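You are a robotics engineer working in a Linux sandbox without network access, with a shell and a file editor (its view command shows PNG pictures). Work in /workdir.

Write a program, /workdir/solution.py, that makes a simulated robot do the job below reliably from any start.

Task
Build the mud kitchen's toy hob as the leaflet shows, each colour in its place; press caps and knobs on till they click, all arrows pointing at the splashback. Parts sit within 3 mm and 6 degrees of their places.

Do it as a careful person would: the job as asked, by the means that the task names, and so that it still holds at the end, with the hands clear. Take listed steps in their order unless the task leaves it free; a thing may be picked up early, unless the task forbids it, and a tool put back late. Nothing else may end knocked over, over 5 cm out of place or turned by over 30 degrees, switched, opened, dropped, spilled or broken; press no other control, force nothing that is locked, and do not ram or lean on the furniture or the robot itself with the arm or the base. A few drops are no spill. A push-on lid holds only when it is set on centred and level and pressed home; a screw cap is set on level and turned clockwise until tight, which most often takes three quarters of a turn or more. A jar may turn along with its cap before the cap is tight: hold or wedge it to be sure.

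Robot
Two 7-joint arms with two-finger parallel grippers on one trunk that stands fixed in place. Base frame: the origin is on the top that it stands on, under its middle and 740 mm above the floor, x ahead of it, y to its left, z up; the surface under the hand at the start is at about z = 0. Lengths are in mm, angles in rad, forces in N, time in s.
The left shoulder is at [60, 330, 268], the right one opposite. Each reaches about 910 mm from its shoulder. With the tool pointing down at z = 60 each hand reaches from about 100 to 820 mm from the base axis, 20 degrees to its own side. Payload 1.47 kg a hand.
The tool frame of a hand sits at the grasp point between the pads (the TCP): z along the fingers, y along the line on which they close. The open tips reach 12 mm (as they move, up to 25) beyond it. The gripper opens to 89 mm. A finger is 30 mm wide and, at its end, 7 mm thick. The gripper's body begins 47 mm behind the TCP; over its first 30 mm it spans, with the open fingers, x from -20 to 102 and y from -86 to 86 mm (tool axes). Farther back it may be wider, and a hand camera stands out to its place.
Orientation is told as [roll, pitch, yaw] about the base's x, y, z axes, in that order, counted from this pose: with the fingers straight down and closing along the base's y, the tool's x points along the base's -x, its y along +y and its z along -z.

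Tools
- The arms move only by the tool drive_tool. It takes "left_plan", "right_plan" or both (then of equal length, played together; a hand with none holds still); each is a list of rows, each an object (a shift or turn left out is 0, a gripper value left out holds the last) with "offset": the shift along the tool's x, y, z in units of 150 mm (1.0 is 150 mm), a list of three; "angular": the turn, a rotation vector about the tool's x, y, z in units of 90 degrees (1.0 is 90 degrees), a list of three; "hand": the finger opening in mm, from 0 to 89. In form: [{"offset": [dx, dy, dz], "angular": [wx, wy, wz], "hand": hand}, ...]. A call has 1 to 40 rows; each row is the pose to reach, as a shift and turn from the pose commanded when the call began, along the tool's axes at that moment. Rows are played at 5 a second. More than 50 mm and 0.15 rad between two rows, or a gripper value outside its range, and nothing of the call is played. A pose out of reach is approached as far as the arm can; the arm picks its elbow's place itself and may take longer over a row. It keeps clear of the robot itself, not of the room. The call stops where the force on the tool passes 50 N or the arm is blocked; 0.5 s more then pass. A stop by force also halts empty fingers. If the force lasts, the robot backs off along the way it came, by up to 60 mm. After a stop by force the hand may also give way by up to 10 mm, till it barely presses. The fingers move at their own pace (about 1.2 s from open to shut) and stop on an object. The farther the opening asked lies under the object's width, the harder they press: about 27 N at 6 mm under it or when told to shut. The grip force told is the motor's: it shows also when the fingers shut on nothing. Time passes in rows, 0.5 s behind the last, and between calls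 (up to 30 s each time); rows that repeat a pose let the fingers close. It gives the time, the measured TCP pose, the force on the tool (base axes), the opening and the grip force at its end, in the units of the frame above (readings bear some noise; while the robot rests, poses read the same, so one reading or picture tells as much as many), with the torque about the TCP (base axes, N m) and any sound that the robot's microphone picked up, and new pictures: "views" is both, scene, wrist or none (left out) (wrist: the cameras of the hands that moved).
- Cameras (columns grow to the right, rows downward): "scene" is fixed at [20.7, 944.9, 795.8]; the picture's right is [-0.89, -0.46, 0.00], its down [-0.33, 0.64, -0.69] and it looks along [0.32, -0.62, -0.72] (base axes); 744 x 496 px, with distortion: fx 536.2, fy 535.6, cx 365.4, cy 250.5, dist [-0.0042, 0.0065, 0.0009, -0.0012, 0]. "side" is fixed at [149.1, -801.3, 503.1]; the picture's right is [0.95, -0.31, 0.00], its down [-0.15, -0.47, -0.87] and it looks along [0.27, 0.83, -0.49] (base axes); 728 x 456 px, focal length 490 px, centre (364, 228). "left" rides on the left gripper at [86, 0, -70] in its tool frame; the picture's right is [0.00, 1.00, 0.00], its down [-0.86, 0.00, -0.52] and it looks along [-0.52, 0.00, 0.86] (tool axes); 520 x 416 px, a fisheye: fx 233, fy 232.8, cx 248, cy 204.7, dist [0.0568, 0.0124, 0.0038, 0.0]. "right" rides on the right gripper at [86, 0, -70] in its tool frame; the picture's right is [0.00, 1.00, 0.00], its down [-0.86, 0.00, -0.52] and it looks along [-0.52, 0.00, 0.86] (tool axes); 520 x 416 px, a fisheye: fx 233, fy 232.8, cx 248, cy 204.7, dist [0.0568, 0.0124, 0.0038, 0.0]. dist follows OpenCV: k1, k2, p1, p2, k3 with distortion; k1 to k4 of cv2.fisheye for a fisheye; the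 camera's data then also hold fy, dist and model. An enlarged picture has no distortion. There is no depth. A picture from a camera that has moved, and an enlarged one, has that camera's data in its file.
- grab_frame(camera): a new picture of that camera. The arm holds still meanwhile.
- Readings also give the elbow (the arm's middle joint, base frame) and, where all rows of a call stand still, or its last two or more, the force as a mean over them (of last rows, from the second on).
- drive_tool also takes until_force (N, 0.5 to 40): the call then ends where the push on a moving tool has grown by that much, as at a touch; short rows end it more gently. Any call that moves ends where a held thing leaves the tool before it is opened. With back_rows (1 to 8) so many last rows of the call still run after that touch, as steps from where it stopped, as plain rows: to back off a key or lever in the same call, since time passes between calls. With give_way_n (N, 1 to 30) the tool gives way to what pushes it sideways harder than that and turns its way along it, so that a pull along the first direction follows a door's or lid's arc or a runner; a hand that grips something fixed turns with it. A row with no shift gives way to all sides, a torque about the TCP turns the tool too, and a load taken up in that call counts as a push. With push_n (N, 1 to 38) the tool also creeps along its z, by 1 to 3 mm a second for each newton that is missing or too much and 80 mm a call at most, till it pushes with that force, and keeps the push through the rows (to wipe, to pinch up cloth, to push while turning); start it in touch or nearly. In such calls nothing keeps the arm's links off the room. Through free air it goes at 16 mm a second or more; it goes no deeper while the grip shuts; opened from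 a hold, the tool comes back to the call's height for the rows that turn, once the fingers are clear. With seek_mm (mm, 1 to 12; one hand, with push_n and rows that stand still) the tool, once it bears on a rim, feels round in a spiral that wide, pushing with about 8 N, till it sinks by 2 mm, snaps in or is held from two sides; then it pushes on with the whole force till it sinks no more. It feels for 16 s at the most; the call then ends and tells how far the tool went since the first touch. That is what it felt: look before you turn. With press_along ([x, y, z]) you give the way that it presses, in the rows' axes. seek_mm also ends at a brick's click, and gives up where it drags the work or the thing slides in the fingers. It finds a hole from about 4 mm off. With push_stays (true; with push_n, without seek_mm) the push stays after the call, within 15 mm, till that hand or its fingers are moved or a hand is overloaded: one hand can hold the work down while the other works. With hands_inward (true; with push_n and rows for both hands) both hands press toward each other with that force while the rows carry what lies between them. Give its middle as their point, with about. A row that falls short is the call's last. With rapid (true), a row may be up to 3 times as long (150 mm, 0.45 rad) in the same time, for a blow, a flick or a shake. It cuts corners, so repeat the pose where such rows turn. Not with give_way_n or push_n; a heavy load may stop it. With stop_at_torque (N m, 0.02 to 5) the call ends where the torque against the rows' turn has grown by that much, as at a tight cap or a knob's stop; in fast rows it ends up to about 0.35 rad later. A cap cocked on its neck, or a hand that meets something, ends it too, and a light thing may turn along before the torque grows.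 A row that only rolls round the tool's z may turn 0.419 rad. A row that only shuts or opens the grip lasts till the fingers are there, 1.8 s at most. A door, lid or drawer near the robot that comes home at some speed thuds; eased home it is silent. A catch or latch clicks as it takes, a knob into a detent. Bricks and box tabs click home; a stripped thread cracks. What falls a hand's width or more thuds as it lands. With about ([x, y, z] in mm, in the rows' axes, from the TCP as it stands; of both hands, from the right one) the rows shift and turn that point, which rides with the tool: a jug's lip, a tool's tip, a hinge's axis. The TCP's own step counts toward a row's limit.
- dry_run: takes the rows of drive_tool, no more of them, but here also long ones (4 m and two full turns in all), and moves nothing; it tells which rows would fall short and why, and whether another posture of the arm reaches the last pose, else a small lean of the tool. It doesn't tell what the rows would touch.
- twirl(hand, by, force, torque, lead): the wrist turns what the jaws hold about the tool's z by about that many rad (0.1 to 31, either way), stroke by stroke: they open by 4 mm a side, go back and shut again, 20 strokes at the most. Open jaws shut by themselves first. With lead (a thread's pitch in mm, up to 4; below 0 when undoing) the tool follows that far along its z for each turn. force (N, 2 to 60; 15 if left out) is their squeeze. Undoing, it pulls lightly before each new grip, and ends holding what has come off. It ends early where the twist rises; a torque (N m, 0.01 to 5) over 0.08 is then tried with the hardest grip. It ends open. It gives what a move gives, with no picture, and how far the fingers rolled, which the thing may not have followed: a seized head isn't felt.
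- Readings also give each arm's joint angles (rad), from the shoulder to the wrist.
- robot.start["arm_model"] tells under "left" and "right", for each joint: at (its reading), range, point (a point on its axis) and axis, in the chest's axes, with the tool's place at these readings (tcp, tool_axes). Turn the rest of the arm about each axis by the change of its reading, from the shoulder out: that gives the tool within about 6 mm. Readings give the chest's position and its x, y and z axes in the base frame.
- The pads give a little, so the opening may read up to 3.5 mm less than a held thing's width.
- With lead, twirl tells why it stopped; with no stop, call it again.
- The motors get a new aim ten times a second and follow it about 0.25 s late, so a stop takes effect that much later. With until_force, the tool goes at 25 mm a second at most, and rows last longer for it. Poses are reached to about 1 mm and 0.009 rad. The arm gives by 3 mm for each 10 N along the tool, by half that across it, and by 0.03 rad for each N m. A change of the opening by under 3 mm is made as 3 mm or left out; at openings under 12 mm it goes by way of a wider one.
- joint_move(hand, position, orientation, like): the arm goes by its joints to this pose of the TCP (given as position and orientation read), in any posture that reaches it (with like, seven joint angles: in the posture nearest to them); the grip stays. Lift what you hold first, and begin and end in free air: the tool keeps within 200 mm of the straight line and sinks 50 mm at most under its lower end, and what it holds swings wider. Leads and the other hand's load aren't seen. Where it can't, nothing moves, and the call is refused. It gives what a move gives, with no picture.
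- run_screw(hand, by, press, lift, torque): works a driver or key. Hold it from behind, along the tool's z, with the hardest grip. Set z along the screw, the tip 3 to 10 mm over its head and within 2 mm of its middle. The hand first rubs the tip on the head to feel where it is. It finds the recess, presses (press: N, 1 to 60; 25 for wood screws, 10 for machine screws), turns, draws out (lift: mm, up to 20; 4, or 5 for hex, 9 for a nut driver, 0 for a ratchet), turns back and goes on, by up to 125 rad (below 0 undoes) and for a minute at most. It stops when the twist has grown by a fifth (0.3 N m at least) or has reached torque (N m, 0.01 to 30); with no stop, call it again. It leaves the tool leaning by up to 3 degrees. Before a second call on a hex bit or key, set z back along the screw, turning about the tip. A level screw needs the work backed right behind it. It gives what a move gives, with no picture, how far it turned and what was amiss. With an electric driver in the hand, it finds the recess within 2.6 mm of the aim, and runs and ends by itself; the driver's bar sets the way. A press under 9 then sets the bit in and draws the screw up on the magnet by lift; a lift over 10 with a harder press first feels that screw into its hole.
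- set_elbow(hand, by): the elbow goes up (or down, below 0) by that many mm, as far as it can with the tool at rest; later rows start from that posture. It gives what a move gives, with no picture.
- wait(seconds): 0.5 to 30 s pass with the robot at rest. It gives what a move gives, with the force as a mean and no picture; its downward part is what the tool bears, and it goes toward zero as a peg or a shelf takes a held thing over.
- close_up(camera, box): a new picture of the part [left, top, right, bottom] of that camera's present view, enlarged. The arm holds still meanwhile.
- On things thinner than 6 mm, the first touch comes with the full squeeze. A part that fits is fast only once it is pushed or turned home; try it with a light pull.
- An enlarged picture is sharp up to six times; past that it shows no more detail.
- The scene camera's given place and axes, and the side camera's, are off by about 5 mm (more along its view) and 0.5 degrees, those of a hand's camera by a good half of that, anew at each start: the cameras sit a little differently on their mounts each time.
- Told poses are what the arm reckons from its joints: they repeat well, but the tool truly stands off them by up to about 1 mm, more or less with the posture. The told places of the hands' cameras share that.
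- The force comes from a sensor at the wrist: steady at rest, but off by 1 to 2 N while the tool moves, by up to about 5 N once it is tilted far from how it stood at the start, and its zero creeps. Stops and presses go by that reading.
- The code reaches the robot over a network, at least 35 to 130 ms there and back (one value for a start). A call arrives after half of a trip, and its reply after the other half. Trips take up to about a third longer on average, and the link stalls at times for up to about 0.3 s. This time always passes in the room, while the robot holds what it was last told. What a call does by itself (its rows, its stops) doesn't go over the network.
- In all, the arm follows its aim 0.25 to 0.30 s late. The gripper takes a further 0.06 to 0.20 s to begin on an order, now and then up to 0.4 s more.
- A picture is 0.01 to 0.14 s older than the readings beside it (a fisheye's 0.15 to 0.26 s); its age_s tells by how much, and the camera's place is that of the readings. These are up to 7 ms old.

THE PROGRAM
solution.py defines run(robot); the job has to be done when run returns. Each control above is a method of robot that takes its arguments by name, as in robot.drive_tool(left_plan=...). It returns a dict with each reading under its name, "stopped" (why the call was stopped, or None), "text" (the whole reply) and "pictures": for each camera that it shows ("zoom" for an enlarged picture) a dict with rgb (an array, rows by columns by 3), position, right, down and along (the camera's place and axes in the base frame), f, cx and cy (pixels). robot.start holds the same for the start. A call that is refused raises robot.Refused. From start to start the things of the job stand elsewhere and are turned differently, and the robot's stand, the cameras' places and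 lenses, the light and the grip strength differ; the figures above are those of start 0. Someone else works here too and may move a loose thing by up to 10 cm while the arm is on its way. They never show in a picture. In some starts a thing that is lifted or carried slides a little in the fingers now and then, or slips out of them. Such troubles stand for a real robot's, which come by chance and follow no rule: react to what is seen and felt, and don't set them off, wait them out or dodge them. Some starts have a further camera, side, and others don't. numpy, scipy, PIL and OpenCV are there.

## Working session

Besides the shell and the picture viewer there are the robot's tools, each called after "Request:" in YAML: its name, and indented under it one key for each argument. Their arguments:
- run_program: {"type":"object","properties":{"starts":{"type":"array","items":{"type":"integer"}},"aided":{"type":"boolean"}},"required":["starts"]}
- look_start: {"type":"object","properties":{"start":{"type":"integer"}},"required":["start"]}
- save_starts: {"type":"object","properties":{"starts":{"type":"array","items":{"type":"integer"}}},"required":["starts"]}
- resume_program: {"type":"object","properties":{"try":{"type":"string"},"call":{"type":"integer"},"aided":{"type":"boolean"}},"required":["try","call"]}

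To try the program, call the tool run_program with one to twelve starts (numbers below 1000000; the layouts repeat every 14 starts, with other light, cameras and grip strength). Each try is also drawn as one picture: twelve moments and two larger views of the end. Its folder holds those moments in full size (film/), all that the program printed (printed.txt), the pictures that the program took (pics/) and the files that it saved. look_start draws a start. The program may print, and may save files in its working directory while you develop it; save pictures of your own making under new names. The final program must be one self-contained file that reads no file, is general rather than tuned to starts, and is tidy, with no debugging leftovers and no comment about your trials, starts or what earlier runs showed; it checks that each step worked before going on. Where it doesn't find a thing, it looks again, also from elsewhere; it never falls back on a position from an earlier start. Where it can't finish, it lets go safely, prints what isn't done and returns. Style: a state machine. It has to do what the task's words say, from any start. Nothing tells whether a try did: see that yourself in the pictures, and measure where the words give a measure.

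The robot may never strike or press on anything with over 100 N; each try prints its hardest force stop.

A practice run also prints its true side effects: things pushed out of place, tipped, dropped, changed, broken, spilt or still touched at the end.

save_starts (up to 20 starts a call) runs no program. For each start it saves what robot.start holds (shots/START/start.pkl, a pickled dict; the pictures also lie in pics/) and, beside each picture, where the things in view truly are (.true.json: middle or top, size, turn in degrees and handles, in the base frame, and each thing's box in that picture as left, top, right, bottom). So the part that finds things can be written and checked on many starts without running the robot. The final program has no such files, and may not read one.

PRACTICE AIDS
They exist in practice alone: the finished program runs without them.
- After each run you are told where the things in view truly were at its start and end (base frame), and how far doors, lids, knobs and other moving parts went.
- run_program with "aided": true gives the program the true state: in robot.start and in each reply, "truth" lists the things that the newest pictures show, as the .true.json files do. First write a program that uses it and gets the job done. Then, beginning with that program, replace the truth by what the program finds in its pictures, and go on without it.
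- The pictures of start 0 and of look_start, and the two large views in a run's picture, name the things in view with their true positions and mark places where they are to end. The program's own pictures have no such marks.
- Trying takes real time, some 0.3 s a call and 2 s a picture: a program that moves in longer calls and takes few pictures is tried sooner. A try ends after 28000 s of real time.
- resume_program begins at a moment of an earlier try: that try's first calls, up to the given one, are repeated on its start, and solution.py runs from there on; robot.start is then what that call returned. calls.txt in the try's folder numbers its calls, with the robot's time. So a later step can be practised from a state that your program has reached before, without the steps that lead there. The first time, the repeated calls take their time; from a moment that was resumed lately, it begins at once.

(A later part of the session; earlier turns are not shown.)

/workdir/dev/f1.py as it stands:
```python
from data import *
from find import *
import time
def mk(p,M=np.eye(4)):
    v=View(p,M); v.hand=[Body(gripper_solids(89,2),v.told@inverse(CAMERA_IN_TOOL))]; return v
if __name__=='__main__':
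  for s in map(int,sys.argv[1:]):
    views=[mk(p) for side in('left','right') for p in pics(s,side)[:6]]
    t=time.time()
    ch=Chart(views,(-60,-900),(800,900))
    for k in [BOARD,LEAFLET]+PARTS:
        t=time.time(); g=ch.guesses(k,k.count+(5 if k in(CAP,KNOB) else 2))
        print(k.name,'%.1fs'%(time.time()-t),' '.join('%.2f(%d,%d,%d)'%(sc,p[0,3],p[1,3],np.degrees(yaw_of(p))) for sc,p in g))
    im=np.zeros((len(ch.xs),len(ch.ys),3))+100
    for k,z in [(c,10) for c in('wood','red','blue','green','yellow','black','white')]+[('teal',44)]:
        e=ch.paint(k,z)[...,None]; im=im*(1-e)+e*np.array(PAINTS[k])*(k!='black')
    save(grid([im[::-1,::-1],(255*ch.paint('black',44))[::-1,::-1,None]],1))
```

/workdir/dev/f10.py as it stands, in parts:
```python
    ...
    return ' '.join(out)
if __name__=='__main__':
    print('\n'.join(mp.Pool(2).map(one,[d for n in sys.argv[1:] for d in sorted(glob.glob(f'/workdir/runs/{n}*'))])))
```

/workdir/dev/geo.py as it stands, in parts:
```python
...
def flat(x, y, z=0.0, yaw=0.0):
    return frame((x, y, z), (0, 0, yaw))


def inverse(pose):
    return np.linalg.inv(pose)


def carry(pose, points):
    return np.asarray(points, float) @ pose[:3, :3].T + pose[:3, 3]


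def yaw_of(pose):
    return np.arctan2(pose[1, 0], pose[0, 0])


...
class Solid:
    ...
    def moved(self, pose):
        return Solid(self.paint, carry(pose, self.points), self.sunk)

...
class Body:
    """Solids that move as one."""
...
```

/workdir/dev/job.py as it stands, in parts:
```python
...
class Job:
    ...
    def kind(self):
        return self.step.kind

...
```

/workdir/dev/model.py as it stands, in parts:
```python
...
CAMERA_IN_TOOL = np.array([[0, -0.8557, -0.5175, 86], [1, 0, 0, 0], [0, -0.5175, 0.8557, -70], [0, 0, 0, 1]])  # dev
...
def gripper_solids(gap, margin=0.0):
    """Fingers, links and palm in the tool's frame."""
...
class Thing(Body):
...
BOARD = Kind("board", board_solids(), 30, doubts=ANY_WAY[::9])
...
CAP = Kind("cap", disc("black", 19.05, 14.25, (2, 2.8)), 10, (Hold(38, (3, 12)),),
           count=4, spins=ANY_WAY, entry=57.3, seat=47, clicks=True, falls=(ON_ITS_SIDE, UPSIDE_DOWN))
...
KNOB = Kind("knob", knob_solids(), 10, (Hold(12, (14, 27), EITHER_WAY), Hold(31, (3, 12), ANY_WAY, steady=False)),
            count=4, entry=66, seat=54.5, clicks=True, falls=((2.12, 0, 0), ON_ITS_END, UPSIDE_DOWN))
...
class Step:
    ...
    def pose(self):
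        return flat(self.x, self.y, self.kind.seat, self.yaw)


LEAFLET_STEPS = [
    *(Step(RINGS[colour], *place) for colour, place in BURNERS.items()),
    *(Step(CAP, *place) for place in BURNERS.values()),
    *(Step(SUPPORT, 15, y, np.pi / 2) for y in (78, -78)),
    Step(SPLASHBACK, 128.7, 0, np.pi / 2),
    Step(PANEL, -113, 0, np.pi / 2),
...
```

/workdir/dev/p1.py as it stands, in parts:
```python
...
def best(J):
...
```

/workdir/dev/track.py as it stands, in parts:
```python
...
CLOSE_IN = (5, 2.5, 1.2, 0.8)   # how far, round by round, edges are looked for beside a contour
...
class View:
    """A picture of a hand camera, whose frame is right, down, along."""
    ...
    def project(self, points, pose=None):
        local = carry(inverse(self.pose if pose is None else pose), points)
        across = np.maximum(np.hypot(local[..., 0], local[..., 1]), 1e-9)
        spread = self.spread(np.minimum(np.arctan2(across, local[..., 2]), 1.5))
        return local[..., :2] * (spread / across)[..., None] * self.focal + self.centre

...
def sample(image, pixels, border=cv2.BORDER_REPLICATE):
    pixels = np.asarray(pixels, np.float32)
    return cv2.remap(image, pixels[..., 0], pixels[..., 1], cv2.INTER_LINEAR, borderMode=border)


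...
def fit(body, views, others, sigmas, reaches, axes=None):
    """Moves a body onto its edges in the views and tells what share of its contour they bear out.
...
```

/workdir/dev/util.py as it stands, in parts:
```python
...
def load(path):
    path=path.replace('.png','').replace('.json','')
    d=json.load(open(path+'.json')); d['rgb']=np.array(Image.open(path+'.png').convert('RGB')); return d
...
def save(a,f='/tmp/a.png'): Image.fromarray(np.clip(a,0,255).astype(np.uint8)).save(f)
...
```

Request:
run_program:
  starts: [3010,3011,3012,3013,3014,3015,3016]

```text
start 3010: the program ran to its end; ended at 990 s after 697 calls; force stops 0; side effects: none; picture: runs/044_start3010/film.png
truly, at the start (base frame, mm): toy hob board middle [398.0, 143.0, 33.0], turned -89.0 degrees; red burner ring middle [515.0, -74.0, 7.0], turned -99.0 degrees; blue burner ring middle [587.0, 360.0, 7.0], turned 123.0 degrees; yellow burner ring middle [316.0, 686.0, 7.0], turned 176.0 degrees; green burner ring middle [258.0, -141.0, 7.0], turned 122.0 degrees; black pan support middle [450.0, 485.0, 24.0], turned -91.0 degrees; black pan support middle [403.0, -193.0, 24.0], turned -91.0 degrees; white knob panel middle [391.0, 583.0, 6.0], turned 1.0 degrees; red knob collar middle [195.0, -345.0, 4.0], turned -157.0 degrees; blue knob collar middle [92.0, 432.0, 4.0], turned 141.0 degrees; yellow knob collar middle [225.0, 445.0, 4.0], turned 143.0 degrees; green knob collar middle [123.0, -59.0, 4.0], turned 145.0 degrees; teal splashback middle [454.0, -337.0, 41.0], turned 17.0 degrees; black burner cap middle [208.0, 237.0, 7.0], turned -101.0 degrees; black burner cap middle [209.0, 42.0, 7.0], turned -87.0 degrees; black burner cap middle [310.0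, -57.0, 7.0], turned -96.0 degrees
truly, at the end (base frame, mm): toy hob board middle [398.0, 143.0, 33.0], turned -89.0 degrees; red burner ring middle [365.0, 220.0, 41.0], turned -54.0 degrees; blue burner ring middle [457.0, 223.0, 41.0], turned 103.0 degrees; yellow burner ring middle [460.0, 67.0, 41.0], turned 96.0 degrees; green burner ring middle [369.0, 65.0, 41.0], turned 124.0 degrees; black pan support middle [411.0, 222.0, 49.0], turned 91.0 degrees; black pan support middle [414.0, 66.0, 49.0], turned -88.0 degrees; white knob panel middle [285.0, 141.0, 40.0], turned -89.0 degrees; red knob collar middle [283.0, 249.0, 50.0], turned -163.0 degrees; blue knob collar middle [284.0, 177.0, 50.0], turned 72.0 degrees; yellow knob collar middle [285.0, 104.0, 50.0], turned 107.0 degrees; green knob collar middle [288.0, 33.0, 50.0], turned -157.0 degrees; teal splashback middle [527.0, 146.0, 55.0], turned 92.0 degrees; black burner cap middle [365.0, 221.0, 54.0], turned -123.0 degrees; black burner cap middle [369.0, 65.0, 54.0], turned -115.0 degrees; black burner cap middle [461.0, 67.0, 54.0], turned -43.0 degrees
The hob is built.

start 3011: the program ran to its end; ended at 1219 s after 804 calls; force stops 0; side effects: none; picture: runs/044_start3011/film.png
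truly, at the start (base frame, mm): toy hob board middle [343.0, -144.0, 33.0], turned 91.0 degrees; red burner ring middle [564.0, -315.0, 7.0], turned -145.0 degrees; blue burner ring middle [539.0, -26.0, 7.0], turned 11.0 degrees; yellow burner ring middle [528.0, 115.0, 7.0], turned -89.0 degrees; green burner ring middle [587.0, -440.0, 7.0], turned -47.0 degrees; black pan support middle [431.0, 225.0, 24.0], turned -91.0 degrees; black pan support middle [444.0, -501.0, 24.0], turned -88.0 degrees; white knob panel middle [471.0, 333.0, 6.0], turned 4.0 degrees; red knob collar middle [236.0, -444.0, 4.0], turned -160.0 degrees; blue knob collar middle [273.0, 264.0, 4.0], turned -167.0 degrees; yellow knob collar middle [85.0, -51.0, 4.0], turned 20.0 degrees; green knob collar middle [140.0, -276.0, 4.0], turned 1.0 degrees; teal splashback middle [445.0, -625.0, 41.0], turned -11.0 degrees; black burner cap middle [269.0, 105.0, 7.0], turned -126.0 degrees; black burner cap middle [74.0, -247.0, 7.0], turned -71.0 degrees; black burner cap middle [402.0, -386.0, 7.0], turned -71.0 degrees
truly, at the end (base frame, mm): toy hob board middle [343.0, -144.0, 33.0], turned 91.0 degrees; red burner ring middle [376.0, -221.0, 41.0], turned -125.0 degrees; blue burner ring middle [284.0, -223.0, 41.0], turned -19.0 degrees; yellow burner ring middle [281.0, -67.0, 41.0], turned -99.0 degrees; green burner ring middle [373.0, -65.0, 41.0], turned 5.0 degrees; black pan support middle [327.0, -66.0, 49.0], turned -89.0 degrees; black pan support middle [329.0, -222.0, 49.0], turned 91.0 degrees; white knob panel middle [456.0, -142.0, 40.0], turned -89.0 degrees; red knob collar middle [458.0, -250.0, 50.0], turned -125.0 degrees; blue knob collar middle [457.0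, -177.0, 50.0], turned 126.0 degrees; yellow knob collar middle [455.0, -106.0, 50.0], turned 46.0 degrees; green knob collar middle [455.0, -33.0, 50.0], turned -96.0 degrees; teal splashback middle [214.0, -145.0, 55.0], turned 91.0 degrees; black burner cap middle [281.0, -67.0, 54.0], turned -142.0 degrees; black burner cap middle [284.0, -223.0, 54.0], turned -126.0 degrees; black burner cap middle [375.0, -221.0, 54.0], turned 10.0 degrees
pan support: it slipped out of the fingers
knob: it lies otherwise than it was seen
The hob is built.

start 3012: the program ran to its end; ended at 1352 s after 875 calls; force stops 0; side effects: none; picture: runs/044_start3012/film.png
truly, at the start (base frame, mm): toy hob board middle [391.0, -35.0, 33.0], turned -89.0 degrees; red burner ring middle [76.0, -135.0, 7.0], turned -50.0 degrees; blue burner ring middle [338.0, 252.0, 7.0], turned 176.0 degrees; yellow burner ring middle [517.0, 176.0, 7.0], turned -85.0 degrees; green burner ring middle [458.0, -264.0, 7.0], turned 94.0 degrees; black pan support middle [552.0, 307.0, 24.0], turned 71.0 degrees; black pan support middle [540.0, -394.0, 24.0], turned -95.0 degrees; white knob panel middle [381.0, 471.0, 6.0], turned 0.0 degrees; red knob collar middle [154.0, -558.0, 4.0], turned -35.0 degrees; blue knob collar middle [159.0, -6.0, 4.0], turned -172.0 degrees; yellow knob collar middle [174.0, 149.0, 4.0], turned -1.0 degrees; green knob collar middle [265.0, -411.0, 4.0], turned 127.0 degrees; teal splashback middle [484.0, -514.0, 41.0], turned -12.0 degrees; black burner cap middle [265.0, 171.0, 7.0], turned -78.0 degrees; black burner cap middle [296.0, -252.0, 7.0], turned -38.0 degrees; black burner cap middle [385.0, -333.0, 7.0], turned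 153.0 degrees
truly, at the end (base frame, mm): toy hob board middle [391.0, -35.0, 33.0], turned -89.0 degrees; red burner ring middle [360.0, 43.0, 41.0], turned -77.0 degrees; blue burner ring middle [451.0, 45.0, 41.0], turned 155.0 degrees; yellow burner ring middle [454.0, -112.0, 41.0], turned -57.0 degrees; green burner ring middle [362.0, -113.0, 41.0], turned 165.0 degrees; black pan support middle [405.0, 43.0, 49.0], turned -89.0 degrees; black pan support middle [408.0, -112.0, 49.0], turned -89.0 degrees; white knob panel middle [278.0, -37.0, 40.0], turned -89.0 degrees; red knob collar middle [276.0, 72.0, 50.0], turned 43.0 degrees; blue knob collar middle [278.0, 0.0, 50.0], turned 139.0 degrees; yellow knob collar middle [280.0, -73.0, 50.0], turned 54.0 degrees; green knob collar middle [280.0, -144.0, 50.0], turned 148.0 degrees; teal splashback middle [520.0, -33.0, 55.0], turned -89.0 degrees; black burner cap middle [359.0, 43.0, 54.0], turned -98.0 degrees; black burner cap middle [362.0, -113.0, 54.0], turned -64.0 degrees; black burner cap middle [454.0, -112.0, 54.0], turned -177.0 degrees
knob: it slipped out of the fingers
The hob is built.

start 3013: the program ran to its end; ended at 1202 s after 789 calls; force stops 0; side effects: none; picture: runs/044_start3013/film.png
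truly, at the start (base frame, mm): toy hob board middle [404.0, 152.0, 33.0], turned -90.0 degrees; red burner ring middle [595.0, -69.0, 7.0], turned -101.0 degrees; blue burner ring middle [434.0, 357.0, 7.0], turned -83.0 degrees; yellow burner ring middle [565.0, 362.0, 7.0], turned -89.0 degrees; green burner ring middle [437.0, -87.0, 7.0], turned -128.0 degrees; black pan support middle [479.0, 487.0, 24.0], turned -82.0 degrees; black pan support middle [461.0, -212.0, 24.0], turned -84.0 degrees; white knob panel middle [360.0, 646.0, 6.0], turned 170.0 degrees; red knob collar middle [112.0, -185.0, 4.0], turned 46.0 degrees; blue knob collar middle [89.0, 217.0, 4.0], turned -52.0 degrees; yellow knob collar middle [166.0, 324.0, 4.0], turned -50.0 degrees; green knob collar middle [211.0, 127.0, 4.0], turned -179.0 degrees; teal splashback middle [327.0, -318.0, 41.0], turned 5.0 degrees; black burner cap middle [240.0, 374.0, 7.0], turned 179.0 degrees; black burner cap middle [206.0, -23.0, 7.0], turned 90.0 degrees; black burner cap middle [366.0, -96.0, 7.0], turned 177.0 degrees
truly, at the end (base frame, mm): toy hob board middle [404.0, 153.0, 33.0], turned -90.0 degrees; red burner ring middle [373.0, 231.0, 41.0], turned -47.0 degrees; blue burner ring middle [465.0, 231.0, 41.0], turned -178.0 degrees; yellow burner ring middle [465.0, 75.0, 41.0], turned -167.0 degrees; green burner ring middle [373.0, 75.0, 41.0], turned -139.0 degrees; black pan support middle [419.0, 231.0, 49.0], turned 90.0 degrees; black pan support middle [419.0, 75.0, 49.0], turned -90.0 degrees; white knob panel middle [291.0, 153.0, 40.0], turned 90.0 degrees; red knob collar middle [291.0, 262.0, 50.0], turned -35.0 degrees; blue knob collar middle [291.0, 190.0,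 50.0], turned 82.0 degrees; yellow knob collar middle [291.0, 117.0, 50.0], turned -71.0 degrees; green knob collar middle [291.0, 45.0, 50.0], turned -175.0 degrees; teal splashback middle [533.0, 154.0, 55.0], turned 90.0 degrees; black burner cap middle [373.0, 231.0, 54.0], turned 142.0 degrees; black burner cap middle [373.0, 75.0, 54.0], turned 124.0 degrees; black burner cap middle [465.0, 75.0, 54.0], turned -159.0 degrees
blue collar: it slipped out of the fingers
The hob is built.

start 3014: the program ran to its end; ended at 1341 s after 852 calls; force stops 0; side effects: none; picture: runs/044_start3014/film.png
truly, at the start (base frame, mm): toy hob board middle [333.0, -9.0, 33.0], turned -89.0 degrees; red burner ring middle [470.0, -222.0, 7.0], turned -90.0 degrees; blue burner ring middle [361.0, 232.0, 7.0], turned -78.0 degrees; yellow burner ring middle [441.0, 222.0, 7.0], turned -95.0 degrees; green burner ring middle [353.0, -233.0, 7.0], turned -90.0 degrees; black pan support middle [425.0, 340.0, 24.0], turned -87.0 degrees; black pan support middle [400.0, -335.0, 24.0], turned -89.0 degrees; white knob panel middle [256.0, 406.0, 6.0], turned -93.0 degrees; red knob collar middle [161.0, -358.0, 4.0], turned 15.0 degrees; blue knob collar middle [400.0, 513.0, 4.0], turned -78.0 degrees; yellow knob collar middle [102.0, 118.0, 4.0], turned -59.0 degrees; green knob collar middle [412.0, -518.0, 4.0], turned -146.0 degrees; teal splashback middle [335.0, -445.0, 41.0], turned 0.0 degrees; black burner cap middle [229.0, 208.0, 7.0], turned 131.0 degrees; black burner cap middle [149.0, -131.0, 7.0], turned -172.0 degrees; black burner cap middle [281.0, -215.0, 7.0], turned -94.0 degrees
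truly, at the end (base frame, mm): toy hob board middle [333.0, -10.0, 33.0], turned -89.0 degrees; red burner ring middle [301.0, 68.0, 41.0], turned 16.0 degrees; blue burner ring middle [393.0, 70.0, 41.0], turned -83.0 degrees; yellow burner ring middle [396.0, -87.0, 41.0], turned -83.0 degrees; green burner ring middle [303.0, -89.0, 41.0], turned -66.0 degrees; black pan support middle [348.0, 68.0, 49.0], turned -89.0 degrees; black pan support middle [350.0, -88.0, 49.0], turned 91.0 degrees; white knob panel middle [221.0, -11.0, 40.0], turned 91.0 degrees; red knob collar middle [218.0, 97.0, 50.0], turned 39.0 degrees; blue knob collar middle [220.0, 25.0, 50.0], turned -105.0 degrees; yellow knob collar middle [221.0, -47.0, 50.0], turned 19.0 degrees; green knob collar middle [222.0, -119.0, 50.0], turned -106.0 degrees; teal splashback middle [462.0, -9.0, 55.0], turned 91.0 degrees; black burner cap middle [301.0, 68.0, 54.0], turned 92.0 degrees; black burner cap middle [303.0, -88.0, 54.0], turned -137.0 degrees; black burner cap middle [395.0, -87.0, 56.0], turned -110.0 degrees
cap: the fingers didn't get round it
cap: not where it was seen
The hob is built.

start 3015: the program ran to its end; ended at 1226 s after 780 calls; force stops 0; side effects: none; picture: runs/044_start3015/film.png
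truly, at the start (base frame, mm): toy hob board middle [356.0, 208.0, 33.0], turned -91.0 degrees; red burner ring middle [475.0, -20.0, 7.0], turned 93.0 degrees; blue burner ring middle [146.0, 235.0, 7.0], turned -99.0 degrees; yellow burner ring middle [409.0, 440.0, 7.0], turned -78.0 degrees; green burner ring middle [134.0, 85.0, 7.0], turned 97.0 degrees; black pan support middle [413.0, 580.0, 24.0], turned -88.0 degrees; black pan support middle [496.0, -154.0, 24.0], turned -73.0 degrees; white knob panel middle [220.0, 721.0, 6.0], turned 7.0 degrees; red knob collar middle [136.0, -21.0, 4.0], turned -91.0 degrees; blue knob collar middle [100.0, 621.0, 4.0], turned 180.0 degrees; yellow knob collar middle [43.0, 471.0, 4.0], turned -112.0 degrees; green knob collar middle [181.0, -191.0, 4.0], turned 53.0 degrees; teal splashback middle [379.0, -292.0, 41.0], turned -6.0 degrees; black burner cap middle [229.0, 446.0, 7.0], turned 54.0 degrees; black burner cap middle [248.0, -24.0, 7.0], turned -41.0 degrees; black burner cap middle [403.0, -9.0, 7.0], turned -24.0 degrees
truly, at the end (base frame, mm): toy hob board middle [356.0, 208.0, 33.0], turned -91.0 degrees; red burner ring middle [326.0, 286.0, 41.0], turned 135.0 degrees; blue burner ring middle [419.0, 285.0, 41.0], turned -36.0 degrees; yellow burner ring middle [416.0, 129.0, 41.0], turned -119.0 degrees; green burner ring middle [324.0, 130.0, 41.0], turned 145.0 degrees; black pan support middle [373.0, 285.0, 49.0], turned 89.0 degrees; black pan support middle [370.0, 130.0, 49.0], turned -91.0 degrees; white knob panel middle [243.0, 210.0, 40.0], turned -91.0 degrees; red knob collar middle [246.0, 318.0, 50.0], turned -70.0 degrees; blue knob collar middle [244.0, 246.0, 50.0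], turned 105.0 degrees; yellow knob collar middle [243.0, 173.0, 50.0], turned 132.0 degrees; green knob collar middle [242.0, 102.0, 50.0], turned 1.0 degrees; teal splashback middle [485.0, 205.0, 55.0], turned 89.0 degrees; black burner cap middle [327.0, 286.0, 54.0], turned 9.0 degrees; black burner cap middle [324.0, 130.0, 54.0], turned -19.0 degrees; black burner cap middle [416.0, 128.0, 54.0], turned 11.0 degrees
pan support: the fingers didn't get round it
pan support: not where it was seen
The hob is built.

start 3016: the program ran to its end; ended at 1077 s after 745 calls; force stops 0; side effects: none; picture: runs/044_start3016/film.png
truly, at the start (base frame, mm): toy hob board middle [381.0, -245.0, 33.0], turned -88.0 degrees; red burner ring middle [520.0, -481.0, 7.0], turned -103.0 degrees; blue burner ring middle [21.0, -87.0, 7.0], turned -78.0 degrees; yellow burner ring middle [93.0, -190.0, 7.0], turned 114.0 degrees; green burner ring middle [428.0, -463.0, 7.0], turned -79.0 degrees; black pan support middle [444.0, 85.0, 24.0], turned -100.0 degrees; black pan support middle [464.0, -600.0, 24.0], turned -91.0 degrees; white knob panel middle [578.0, 232.0, 6.0], turned 178.0 degrees; red knob collar middle [187.0, -688.0, 4.0], turned -120.0 degrees; blue knob collar middle [291.0, 175.0, 4.0], turned 29.0 degrees; yellow knob collar middle [254.0, 47.0, 4.0], turned -93.0 degrees; green knob collar middle [174.0, -513.0, 4.0], turned -32.0 degrees; teal splashback middle [436.0, -725.0, 41.0], turned 1.0 degrees; black burner cap middle [244.0, -26.0, 7.0], turned -138.0 degrees; black burner cap middle [151.0, -409.0, 7.0], turned -98.0 degrees; black burner cap middle [340.0, -473.0, 7.0], turned -104.0 degrees
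truly, at the end (base frame, mm): toy hob board middle [381.0, -245.0, 33.0], turned -88.0 degrees; red burner ring middle [347.0, -169.0, 41.0], turned 19.0 degrees; blue burner ring middle [439.0, -164.0, 41.0], turned -116.0 degrees; yellow burner ring middle [445.0, -321.0, 41.0], turned 37.0 degrees; green burner ring middle [354.0, -325.0, 41.0], turned -15.0 degrees; black pan support middle [393.0, -166.0, 49.0], turned -88.0 degrees; black pan support middle [400.0, -323.0, 49.0], turned 93.0 degrees; white knob panel middle [268.0, -250.0, 40.0], turned 92.0 degrees; red knob collar middle [264.0, -142.0, 50.0], turned -46.0 degrees; blue knob collar middle [267.0, -214.0, 50.0], turned -30.0 degrees; yellow knob collar middle [270.0, -286.0, 50.0], turned -149.0 degrees; green knob collar middle [273.0, -357.0, 50.0], turned 24.0 degrees; teal splashback middle [510.0, -240.0, 55.0], turned 92.0 degrees; black burner cap middle [347.0, -169.0, 54.0], turned -148.0 degrees; black burner cap middle [353.0, -325.0, 54.0], turned -54.0 degrees; black burner cap middle [445.0, -321.0, 54.0], turned -78.0 degrees
cap: the fingers didn't get round it
cap: not where it was seen
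knob: it lies otherwise than it was seen
The hob is built.
```

```bash
cd /workdir; cmp solution.py final_v1.py && echo same; ls runs/044_start3010; ls runs/044_start3010/pics | tail -10; cat runs/044_start3010/pics/$(ls runs/044_start3010/pics | grep json | tail -2 | head -1); cat dev/dbg.py | head -40
```

```text
same
calls.txt
film
film.png
pics
printed.txt
solution.py
733_zoom.json
733_zoom.png
744_right.json
744_right.png
745_zoom.json
745_zoom.png
747_right.json
747_right.png
748_zoom.json
748_zoom.png
{"position": [349.9, 83.5, 249.4], "right": [0.029, -0.9995, -0.0088], "down": [-0.9439, -0.0302, 0.329], "along": [-0.3291, -0.0013, -0.9443], "f": 233.0, "cx": 248.0, "cy": 204.7, "fy": 232.8, "dist": [0.0568, 0.0124, 0.0038, 0.0], "model": "fisheye", "age_s": 0.164}from f1 import *
def overlay(view,body,others=(),size=300,reach=2,pad=10):
    e=Edges(view,body,list(others),reach)
    px=view.project(body.corners); lo,hi=px.min(0)-pad,px.max(0)+pad
    c=(lo+hi)/2; k=size/max(hi-lo)
    A=np.array([[k,0,size/2-k*c[0]],[0,k,size/2-k*c[1]]])
    im=cv2.warpAffine(view.rgb,A,(size,size),flags=cv2.INTER_CUBIC).clip(0,255).astype(np.uint8)
    ok=e.agree(body.pose) if len(e.local) else []
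    for p,n,o,g,w in zip(e.pixels,e.normal,e.offset,ok,e.weights):
        a=A@[*p,1]; b=A@[*(p+n*o),1]
        cv2.line(im,tuple(a.round().astype(int).tolist()),tuple(b.round().astype(int).tolist()),(255,0,0) if w else (0,0,255),1)
        cv2.circle(im,tuple(a.round().astype(int).tolist()),1,(0,255,0) if g else (255,0,255),-1)
    return im
KINDS={k.name:k for k in [s.kind for s in LEAFLET_STEPS]+[BOARD,LEAFLET]}
```

```bash
cd /workdir/dev; cat > k1.py <<'E'
# usage: k1.py run  start:x:y:turn ...   -> /tmp/k.png and knob/cap offsets measured in the last pictures
from dbg import *
import sys,glob,json,multiprocessing as mp
from PIL import Image
def one(a):
    s,x,y,t=a.split(':'); d=glob.glob(f'/workdir/runs/*_start{s}')[-1]
    B=flat(float(x),float(y),0,np.radians(float(t)+90))
    files=[f for f in sorted(glob.glob(d+'/pics/*.json'),key=lambda f:int(f.split('/')[-1].split('_')[0])) if 'left' in f or 'right' in f][-6:]
    solids=list(BOARD.solids)
    for st in LEAFLET_STEPS[:16]: solids+=[q.moved(st.pose) for q in st.kind.solids]
    knobs=[st for st in LEAFLET_STEPS if st.kind is KNOB]; best=[]
    for f in files[-2:]:
        p=json.load(open(f)); p['rgb']=np.array(Image.open(f[:-4]+'png').convert('RGB')); v=View(p)
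        tool=v.pose@inverse(CAMERA_IN_TOOL); v.hand=[Body(gripper_solids(60,1.5),tool)]
        full=Body(solids+[q.moved(st.pose) for st in knobs for q in KNOB.solids],B)
        fit(full,[v],[],(8,8,8,.02,.02,.02),(10,6,*CLOSE_IN))
        hob=Body(solids,full.pose); res=[]
        for st in knobs:
            k=Thing(KNOB,hob.pose@st.pose); r=fit(k,[v],[hob],(2,2,0,0,0,.2),CLOSE_IN[1:])
            o=inverse(hob.pose@st.pose)@k.pose; res.append((r,np.hypot(*o[:2,3]),np.degrees(yaw_of(o))))
        g=np.concatenate(np.meshgrid(np.arange(-150,150,.8),np.arange(-150,150,.8),[78.],indexing='ij'),-1)[::-1,::-1]
        best.append((res,sample(v.rgb,v.project(carry(hob.pose,g))).clip(0,255).astype(np.uint8)))
    res=[max(c) for c in zip(*[b[0] for b in best])]
    im=max(best,key=lambda b:sum(r[0] for r in b[0]))[1].copy(); cv2.putText(im,s,(5,18),0,.6,(255,0,255),2)
    return s+' '+' | '.join('q%.2f %.1fmm %+.1fdeg'%r for r in res),im
if __name__=='__main__':
    R=mp.Pool(2).map(one,sys.argv[1:]); print('\n'.join(r[0] for r in R)); I=[r[1] for r in R]
    I+=[I[0]*0]*(-len(I)%4); Image.fromarray(np.vstack([np.hstack(I[k:k+4]) for k in range(0,len(I),4)])).save('/tmp/k.png')
E
python3 k1.py 3010:398:143:-89 3011:343:-144:91 3012:391:-35:-89 3013:404:153:-90 3014:333:-10:-89 3015:356:208:-91 3016:381:-245:-88
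```

```text
3010 q0.89 0.1mm -0.5deg | q0.91 0.4mm -0.2deg | q0.91 0.4mm -0.1deg | q0.91 0.4mm +0.0deg
3011 q0.88 1.3mm +1.8deg | q0.86 0.5mm +3.3deg | q0.89 0.3mm -2.9deg | q0.92 0.1mm -0.6deg
3012 q0.89 0.2mm -1.8deg | q0.91 0.2mm -2.8deg | q0.92 0.2mm -0.6deg | q0.92 0.3mm -0.4deg
3013 q0.79 0.2mm -1.7deg | q0.88 0.0mm -1.2deg | q0.92 0.1mm -0.3deg | q0.91 0.3mm -0.7deg
3014 q0.90 0.8mm -0.8deg | q0.92 1.4mm -0.5deg | q0.92 1.0mm +0.2deg | q0.90 0.3mm -0.1deg
3015 q0.87 0.5mm +0.2deg | q0.88 0.6mm -0.2deg | q0.91 0.3mm +0.0deg | q0.92 0.2mm -0.3deg
3016 q0.89 0.3mm -4.4deg | q0.85 0.1mm -4.7deg | q0.87 0.3mm +1.1deg | q0.91 0.6mm +0.3deg
```

View /tmp/k.png

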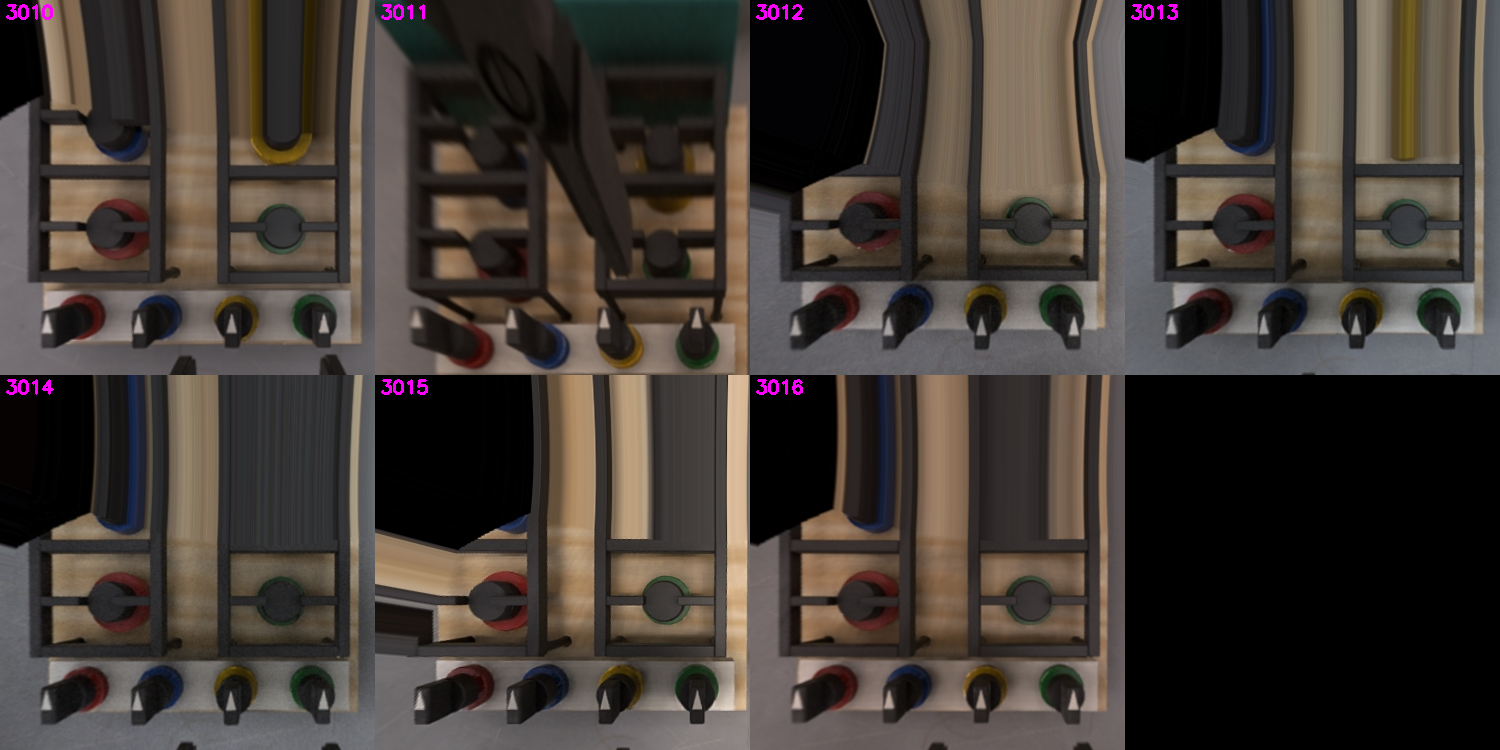

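```bash
cd /workdir/dev; cat > k2.py <<'E'
# usage: k2.py start:x:y:turn ...  each knob and cap measured in the last two pictures taken from right above it
from dbg import *
import sys,glob,json,multiprocessing as mp
from PIL import Image
def load(f):
    p=json.load(open(f)); p['rgb']=np.array(Image.open(f[:-4]+'png').convert('RGB')); return View(p)
def one(a):
    s,x,y,t=a.split(':'); d=sorted(glob.glob(f'/workdir/runs/*_start{s}'))[-1]
    B=flat(float(x),float(y),0,np.radians(float(t)+90))
    F=sorted(glob.glob(d+'/pics/*.json'),key=lambda f:int(f.split('/')[-1].split('_')[0]))
    pairs=[(f,g) for f,g in zip(F,F[1:]) if 'zoom' in g]
    out=[];ims=[]
    for k,st in enumerate(LEAFLET_STEPS):
        if st.kind not in (KNOB,CAP): continue
        top=carry(B@st.pose,(0,0,st.kind.height/2))
        def aimed(g):
            p=json.load(open(g)); l=np.array([p['right'],p['down'],p['along']])@(top-p['position'])
            return l[2]>0 and np.hypot(*l[:2])/l[2]<0.09
        use=[pr for pr in pairs if aimed(pr[1])][-2:]
        solids=list(BOARD.solids)+[q.moved(o.pose) for o in LEAFLET_STEPS[:k] for q in o.kind.solids]
        res=[]
        for f,g in use:
            v,z=load(f),load(g); tool=v.pose@inverse(CAMERA_IN_TOOL); v.hand=z.hand=[Body(gripper_solids(60,1.5),tool)]
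            hob=Body(solids,B); part=Thing(st.kind,B@st.pose)
            fit(hob,[v],[part],(8,8,8,.02,.02,.02),(10,6,*CLOSE_IN)); part.pose=hob.pose@st.pose
            r=fit(part,[v,z],[hob],(2,2,0,0,0,.2*(st.kind is KNOB)),CLOSE_IN[1:]); o=inverse(hob.pose@st.pose)@part.pose
            res.append((r,np.hypot(*o[:2,3]),np.degrees(yaw_of(o))))
        r,m,a=np.mean(res,0) if res else (0,99,99)
        out.append(('knob q%.2f %.1fmm %+.1fd'%(r,m,a)) if st.kind is KNOB else 'cap q%.2f %.1fmm'%(r,m))
    return s+' '+' | '.join(out)
if __name__=='__main__': print('\n'.join(mp.Pool(2).map(one,sys.argv[1:])))
E
python3 k2.py 3010:398:143:-89 3011:343:-144:91 3012:391:-35:-89 3013:404:153:-90 3014:333:-10:-89 3015:356:208:-91 3016:381:-245:-88
```

```text
3010 cap q0.15 0.7mm | cap q0.94 0.4mm | cap q0.96 0.5mm | cap q0.91 0.4mm | knob q0.95 0.7mm -0.3d | knob q0.94 0.7mm -0.1d | knob q0.94 0.6mm -0.1d | knob q0.80 0.4mm +0.3d
3011 cap q0.88 0.5mm | cap q0.11 4.1mm | cap q0.97 0.6mm | cap q0.74 0.5mm | knob q0.94 0.3mm +0.5d | knob q0.95 0.4mm +0.2d | knob q0.95 0.5mm +0.5d | knob q0.88 0.4mm -0.2d
3012 cap q0.90 0.8mm | cap q0.96 0.9mm | cap q0.93 0.6mm | cap q0.85 0.5mm | knob q0.87 0.3mm -0.2d | knob q0.95 0.2mm -0.2d | knob q0.96 0.5mm -0.2d | knob q0.12 4.1mm +3.3d
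3013 cap q0.19 0.4mm | cap q0.94 0.6mm | cap q0.95 0.8mm | cap q0.87 0.6mm | knob q0.94 0.2mm -0.2d | knob q0.96 0.3mm +0.2d | knob q0.96 0.6mm -0.2d | knob q0.86 0.5mm -0.6d
3014 cap q0.96 0.3mm | cap q0.95 0.4mm | cap q0.16 4.8mm | cap q0.80 0.7mm | knob q0.94 0.5mm +0.1d | knob q0.96 0.4mm +0.1d | knob q0.95 1.0mm -0.0d | knob q0.82 0.4mm -0.4d
3015 cap q0.94 0.6mm | cap q0.95 0.7mm | cap q0.94 0.7mm | cap q0.88 0.7mm | knob q0.17 5.4mm -5.5d | knob q0.97 0.6mm +0.2d | knob q0.96 0.7mm -0.1d | knob q0.82 0.7mm -0.2d
3016 cap q0.97 0.5mm | cap q0.97 0.5mm | cap q0.95 0.5mm | cap q0.15 4.0mm | knob q0.89 0.6mm -0.2d | knob q0.93 0.4mm -0.2d | knob q0.16 2.2mm -7.1d | knob q0.84 1.1mm -0.1d
```

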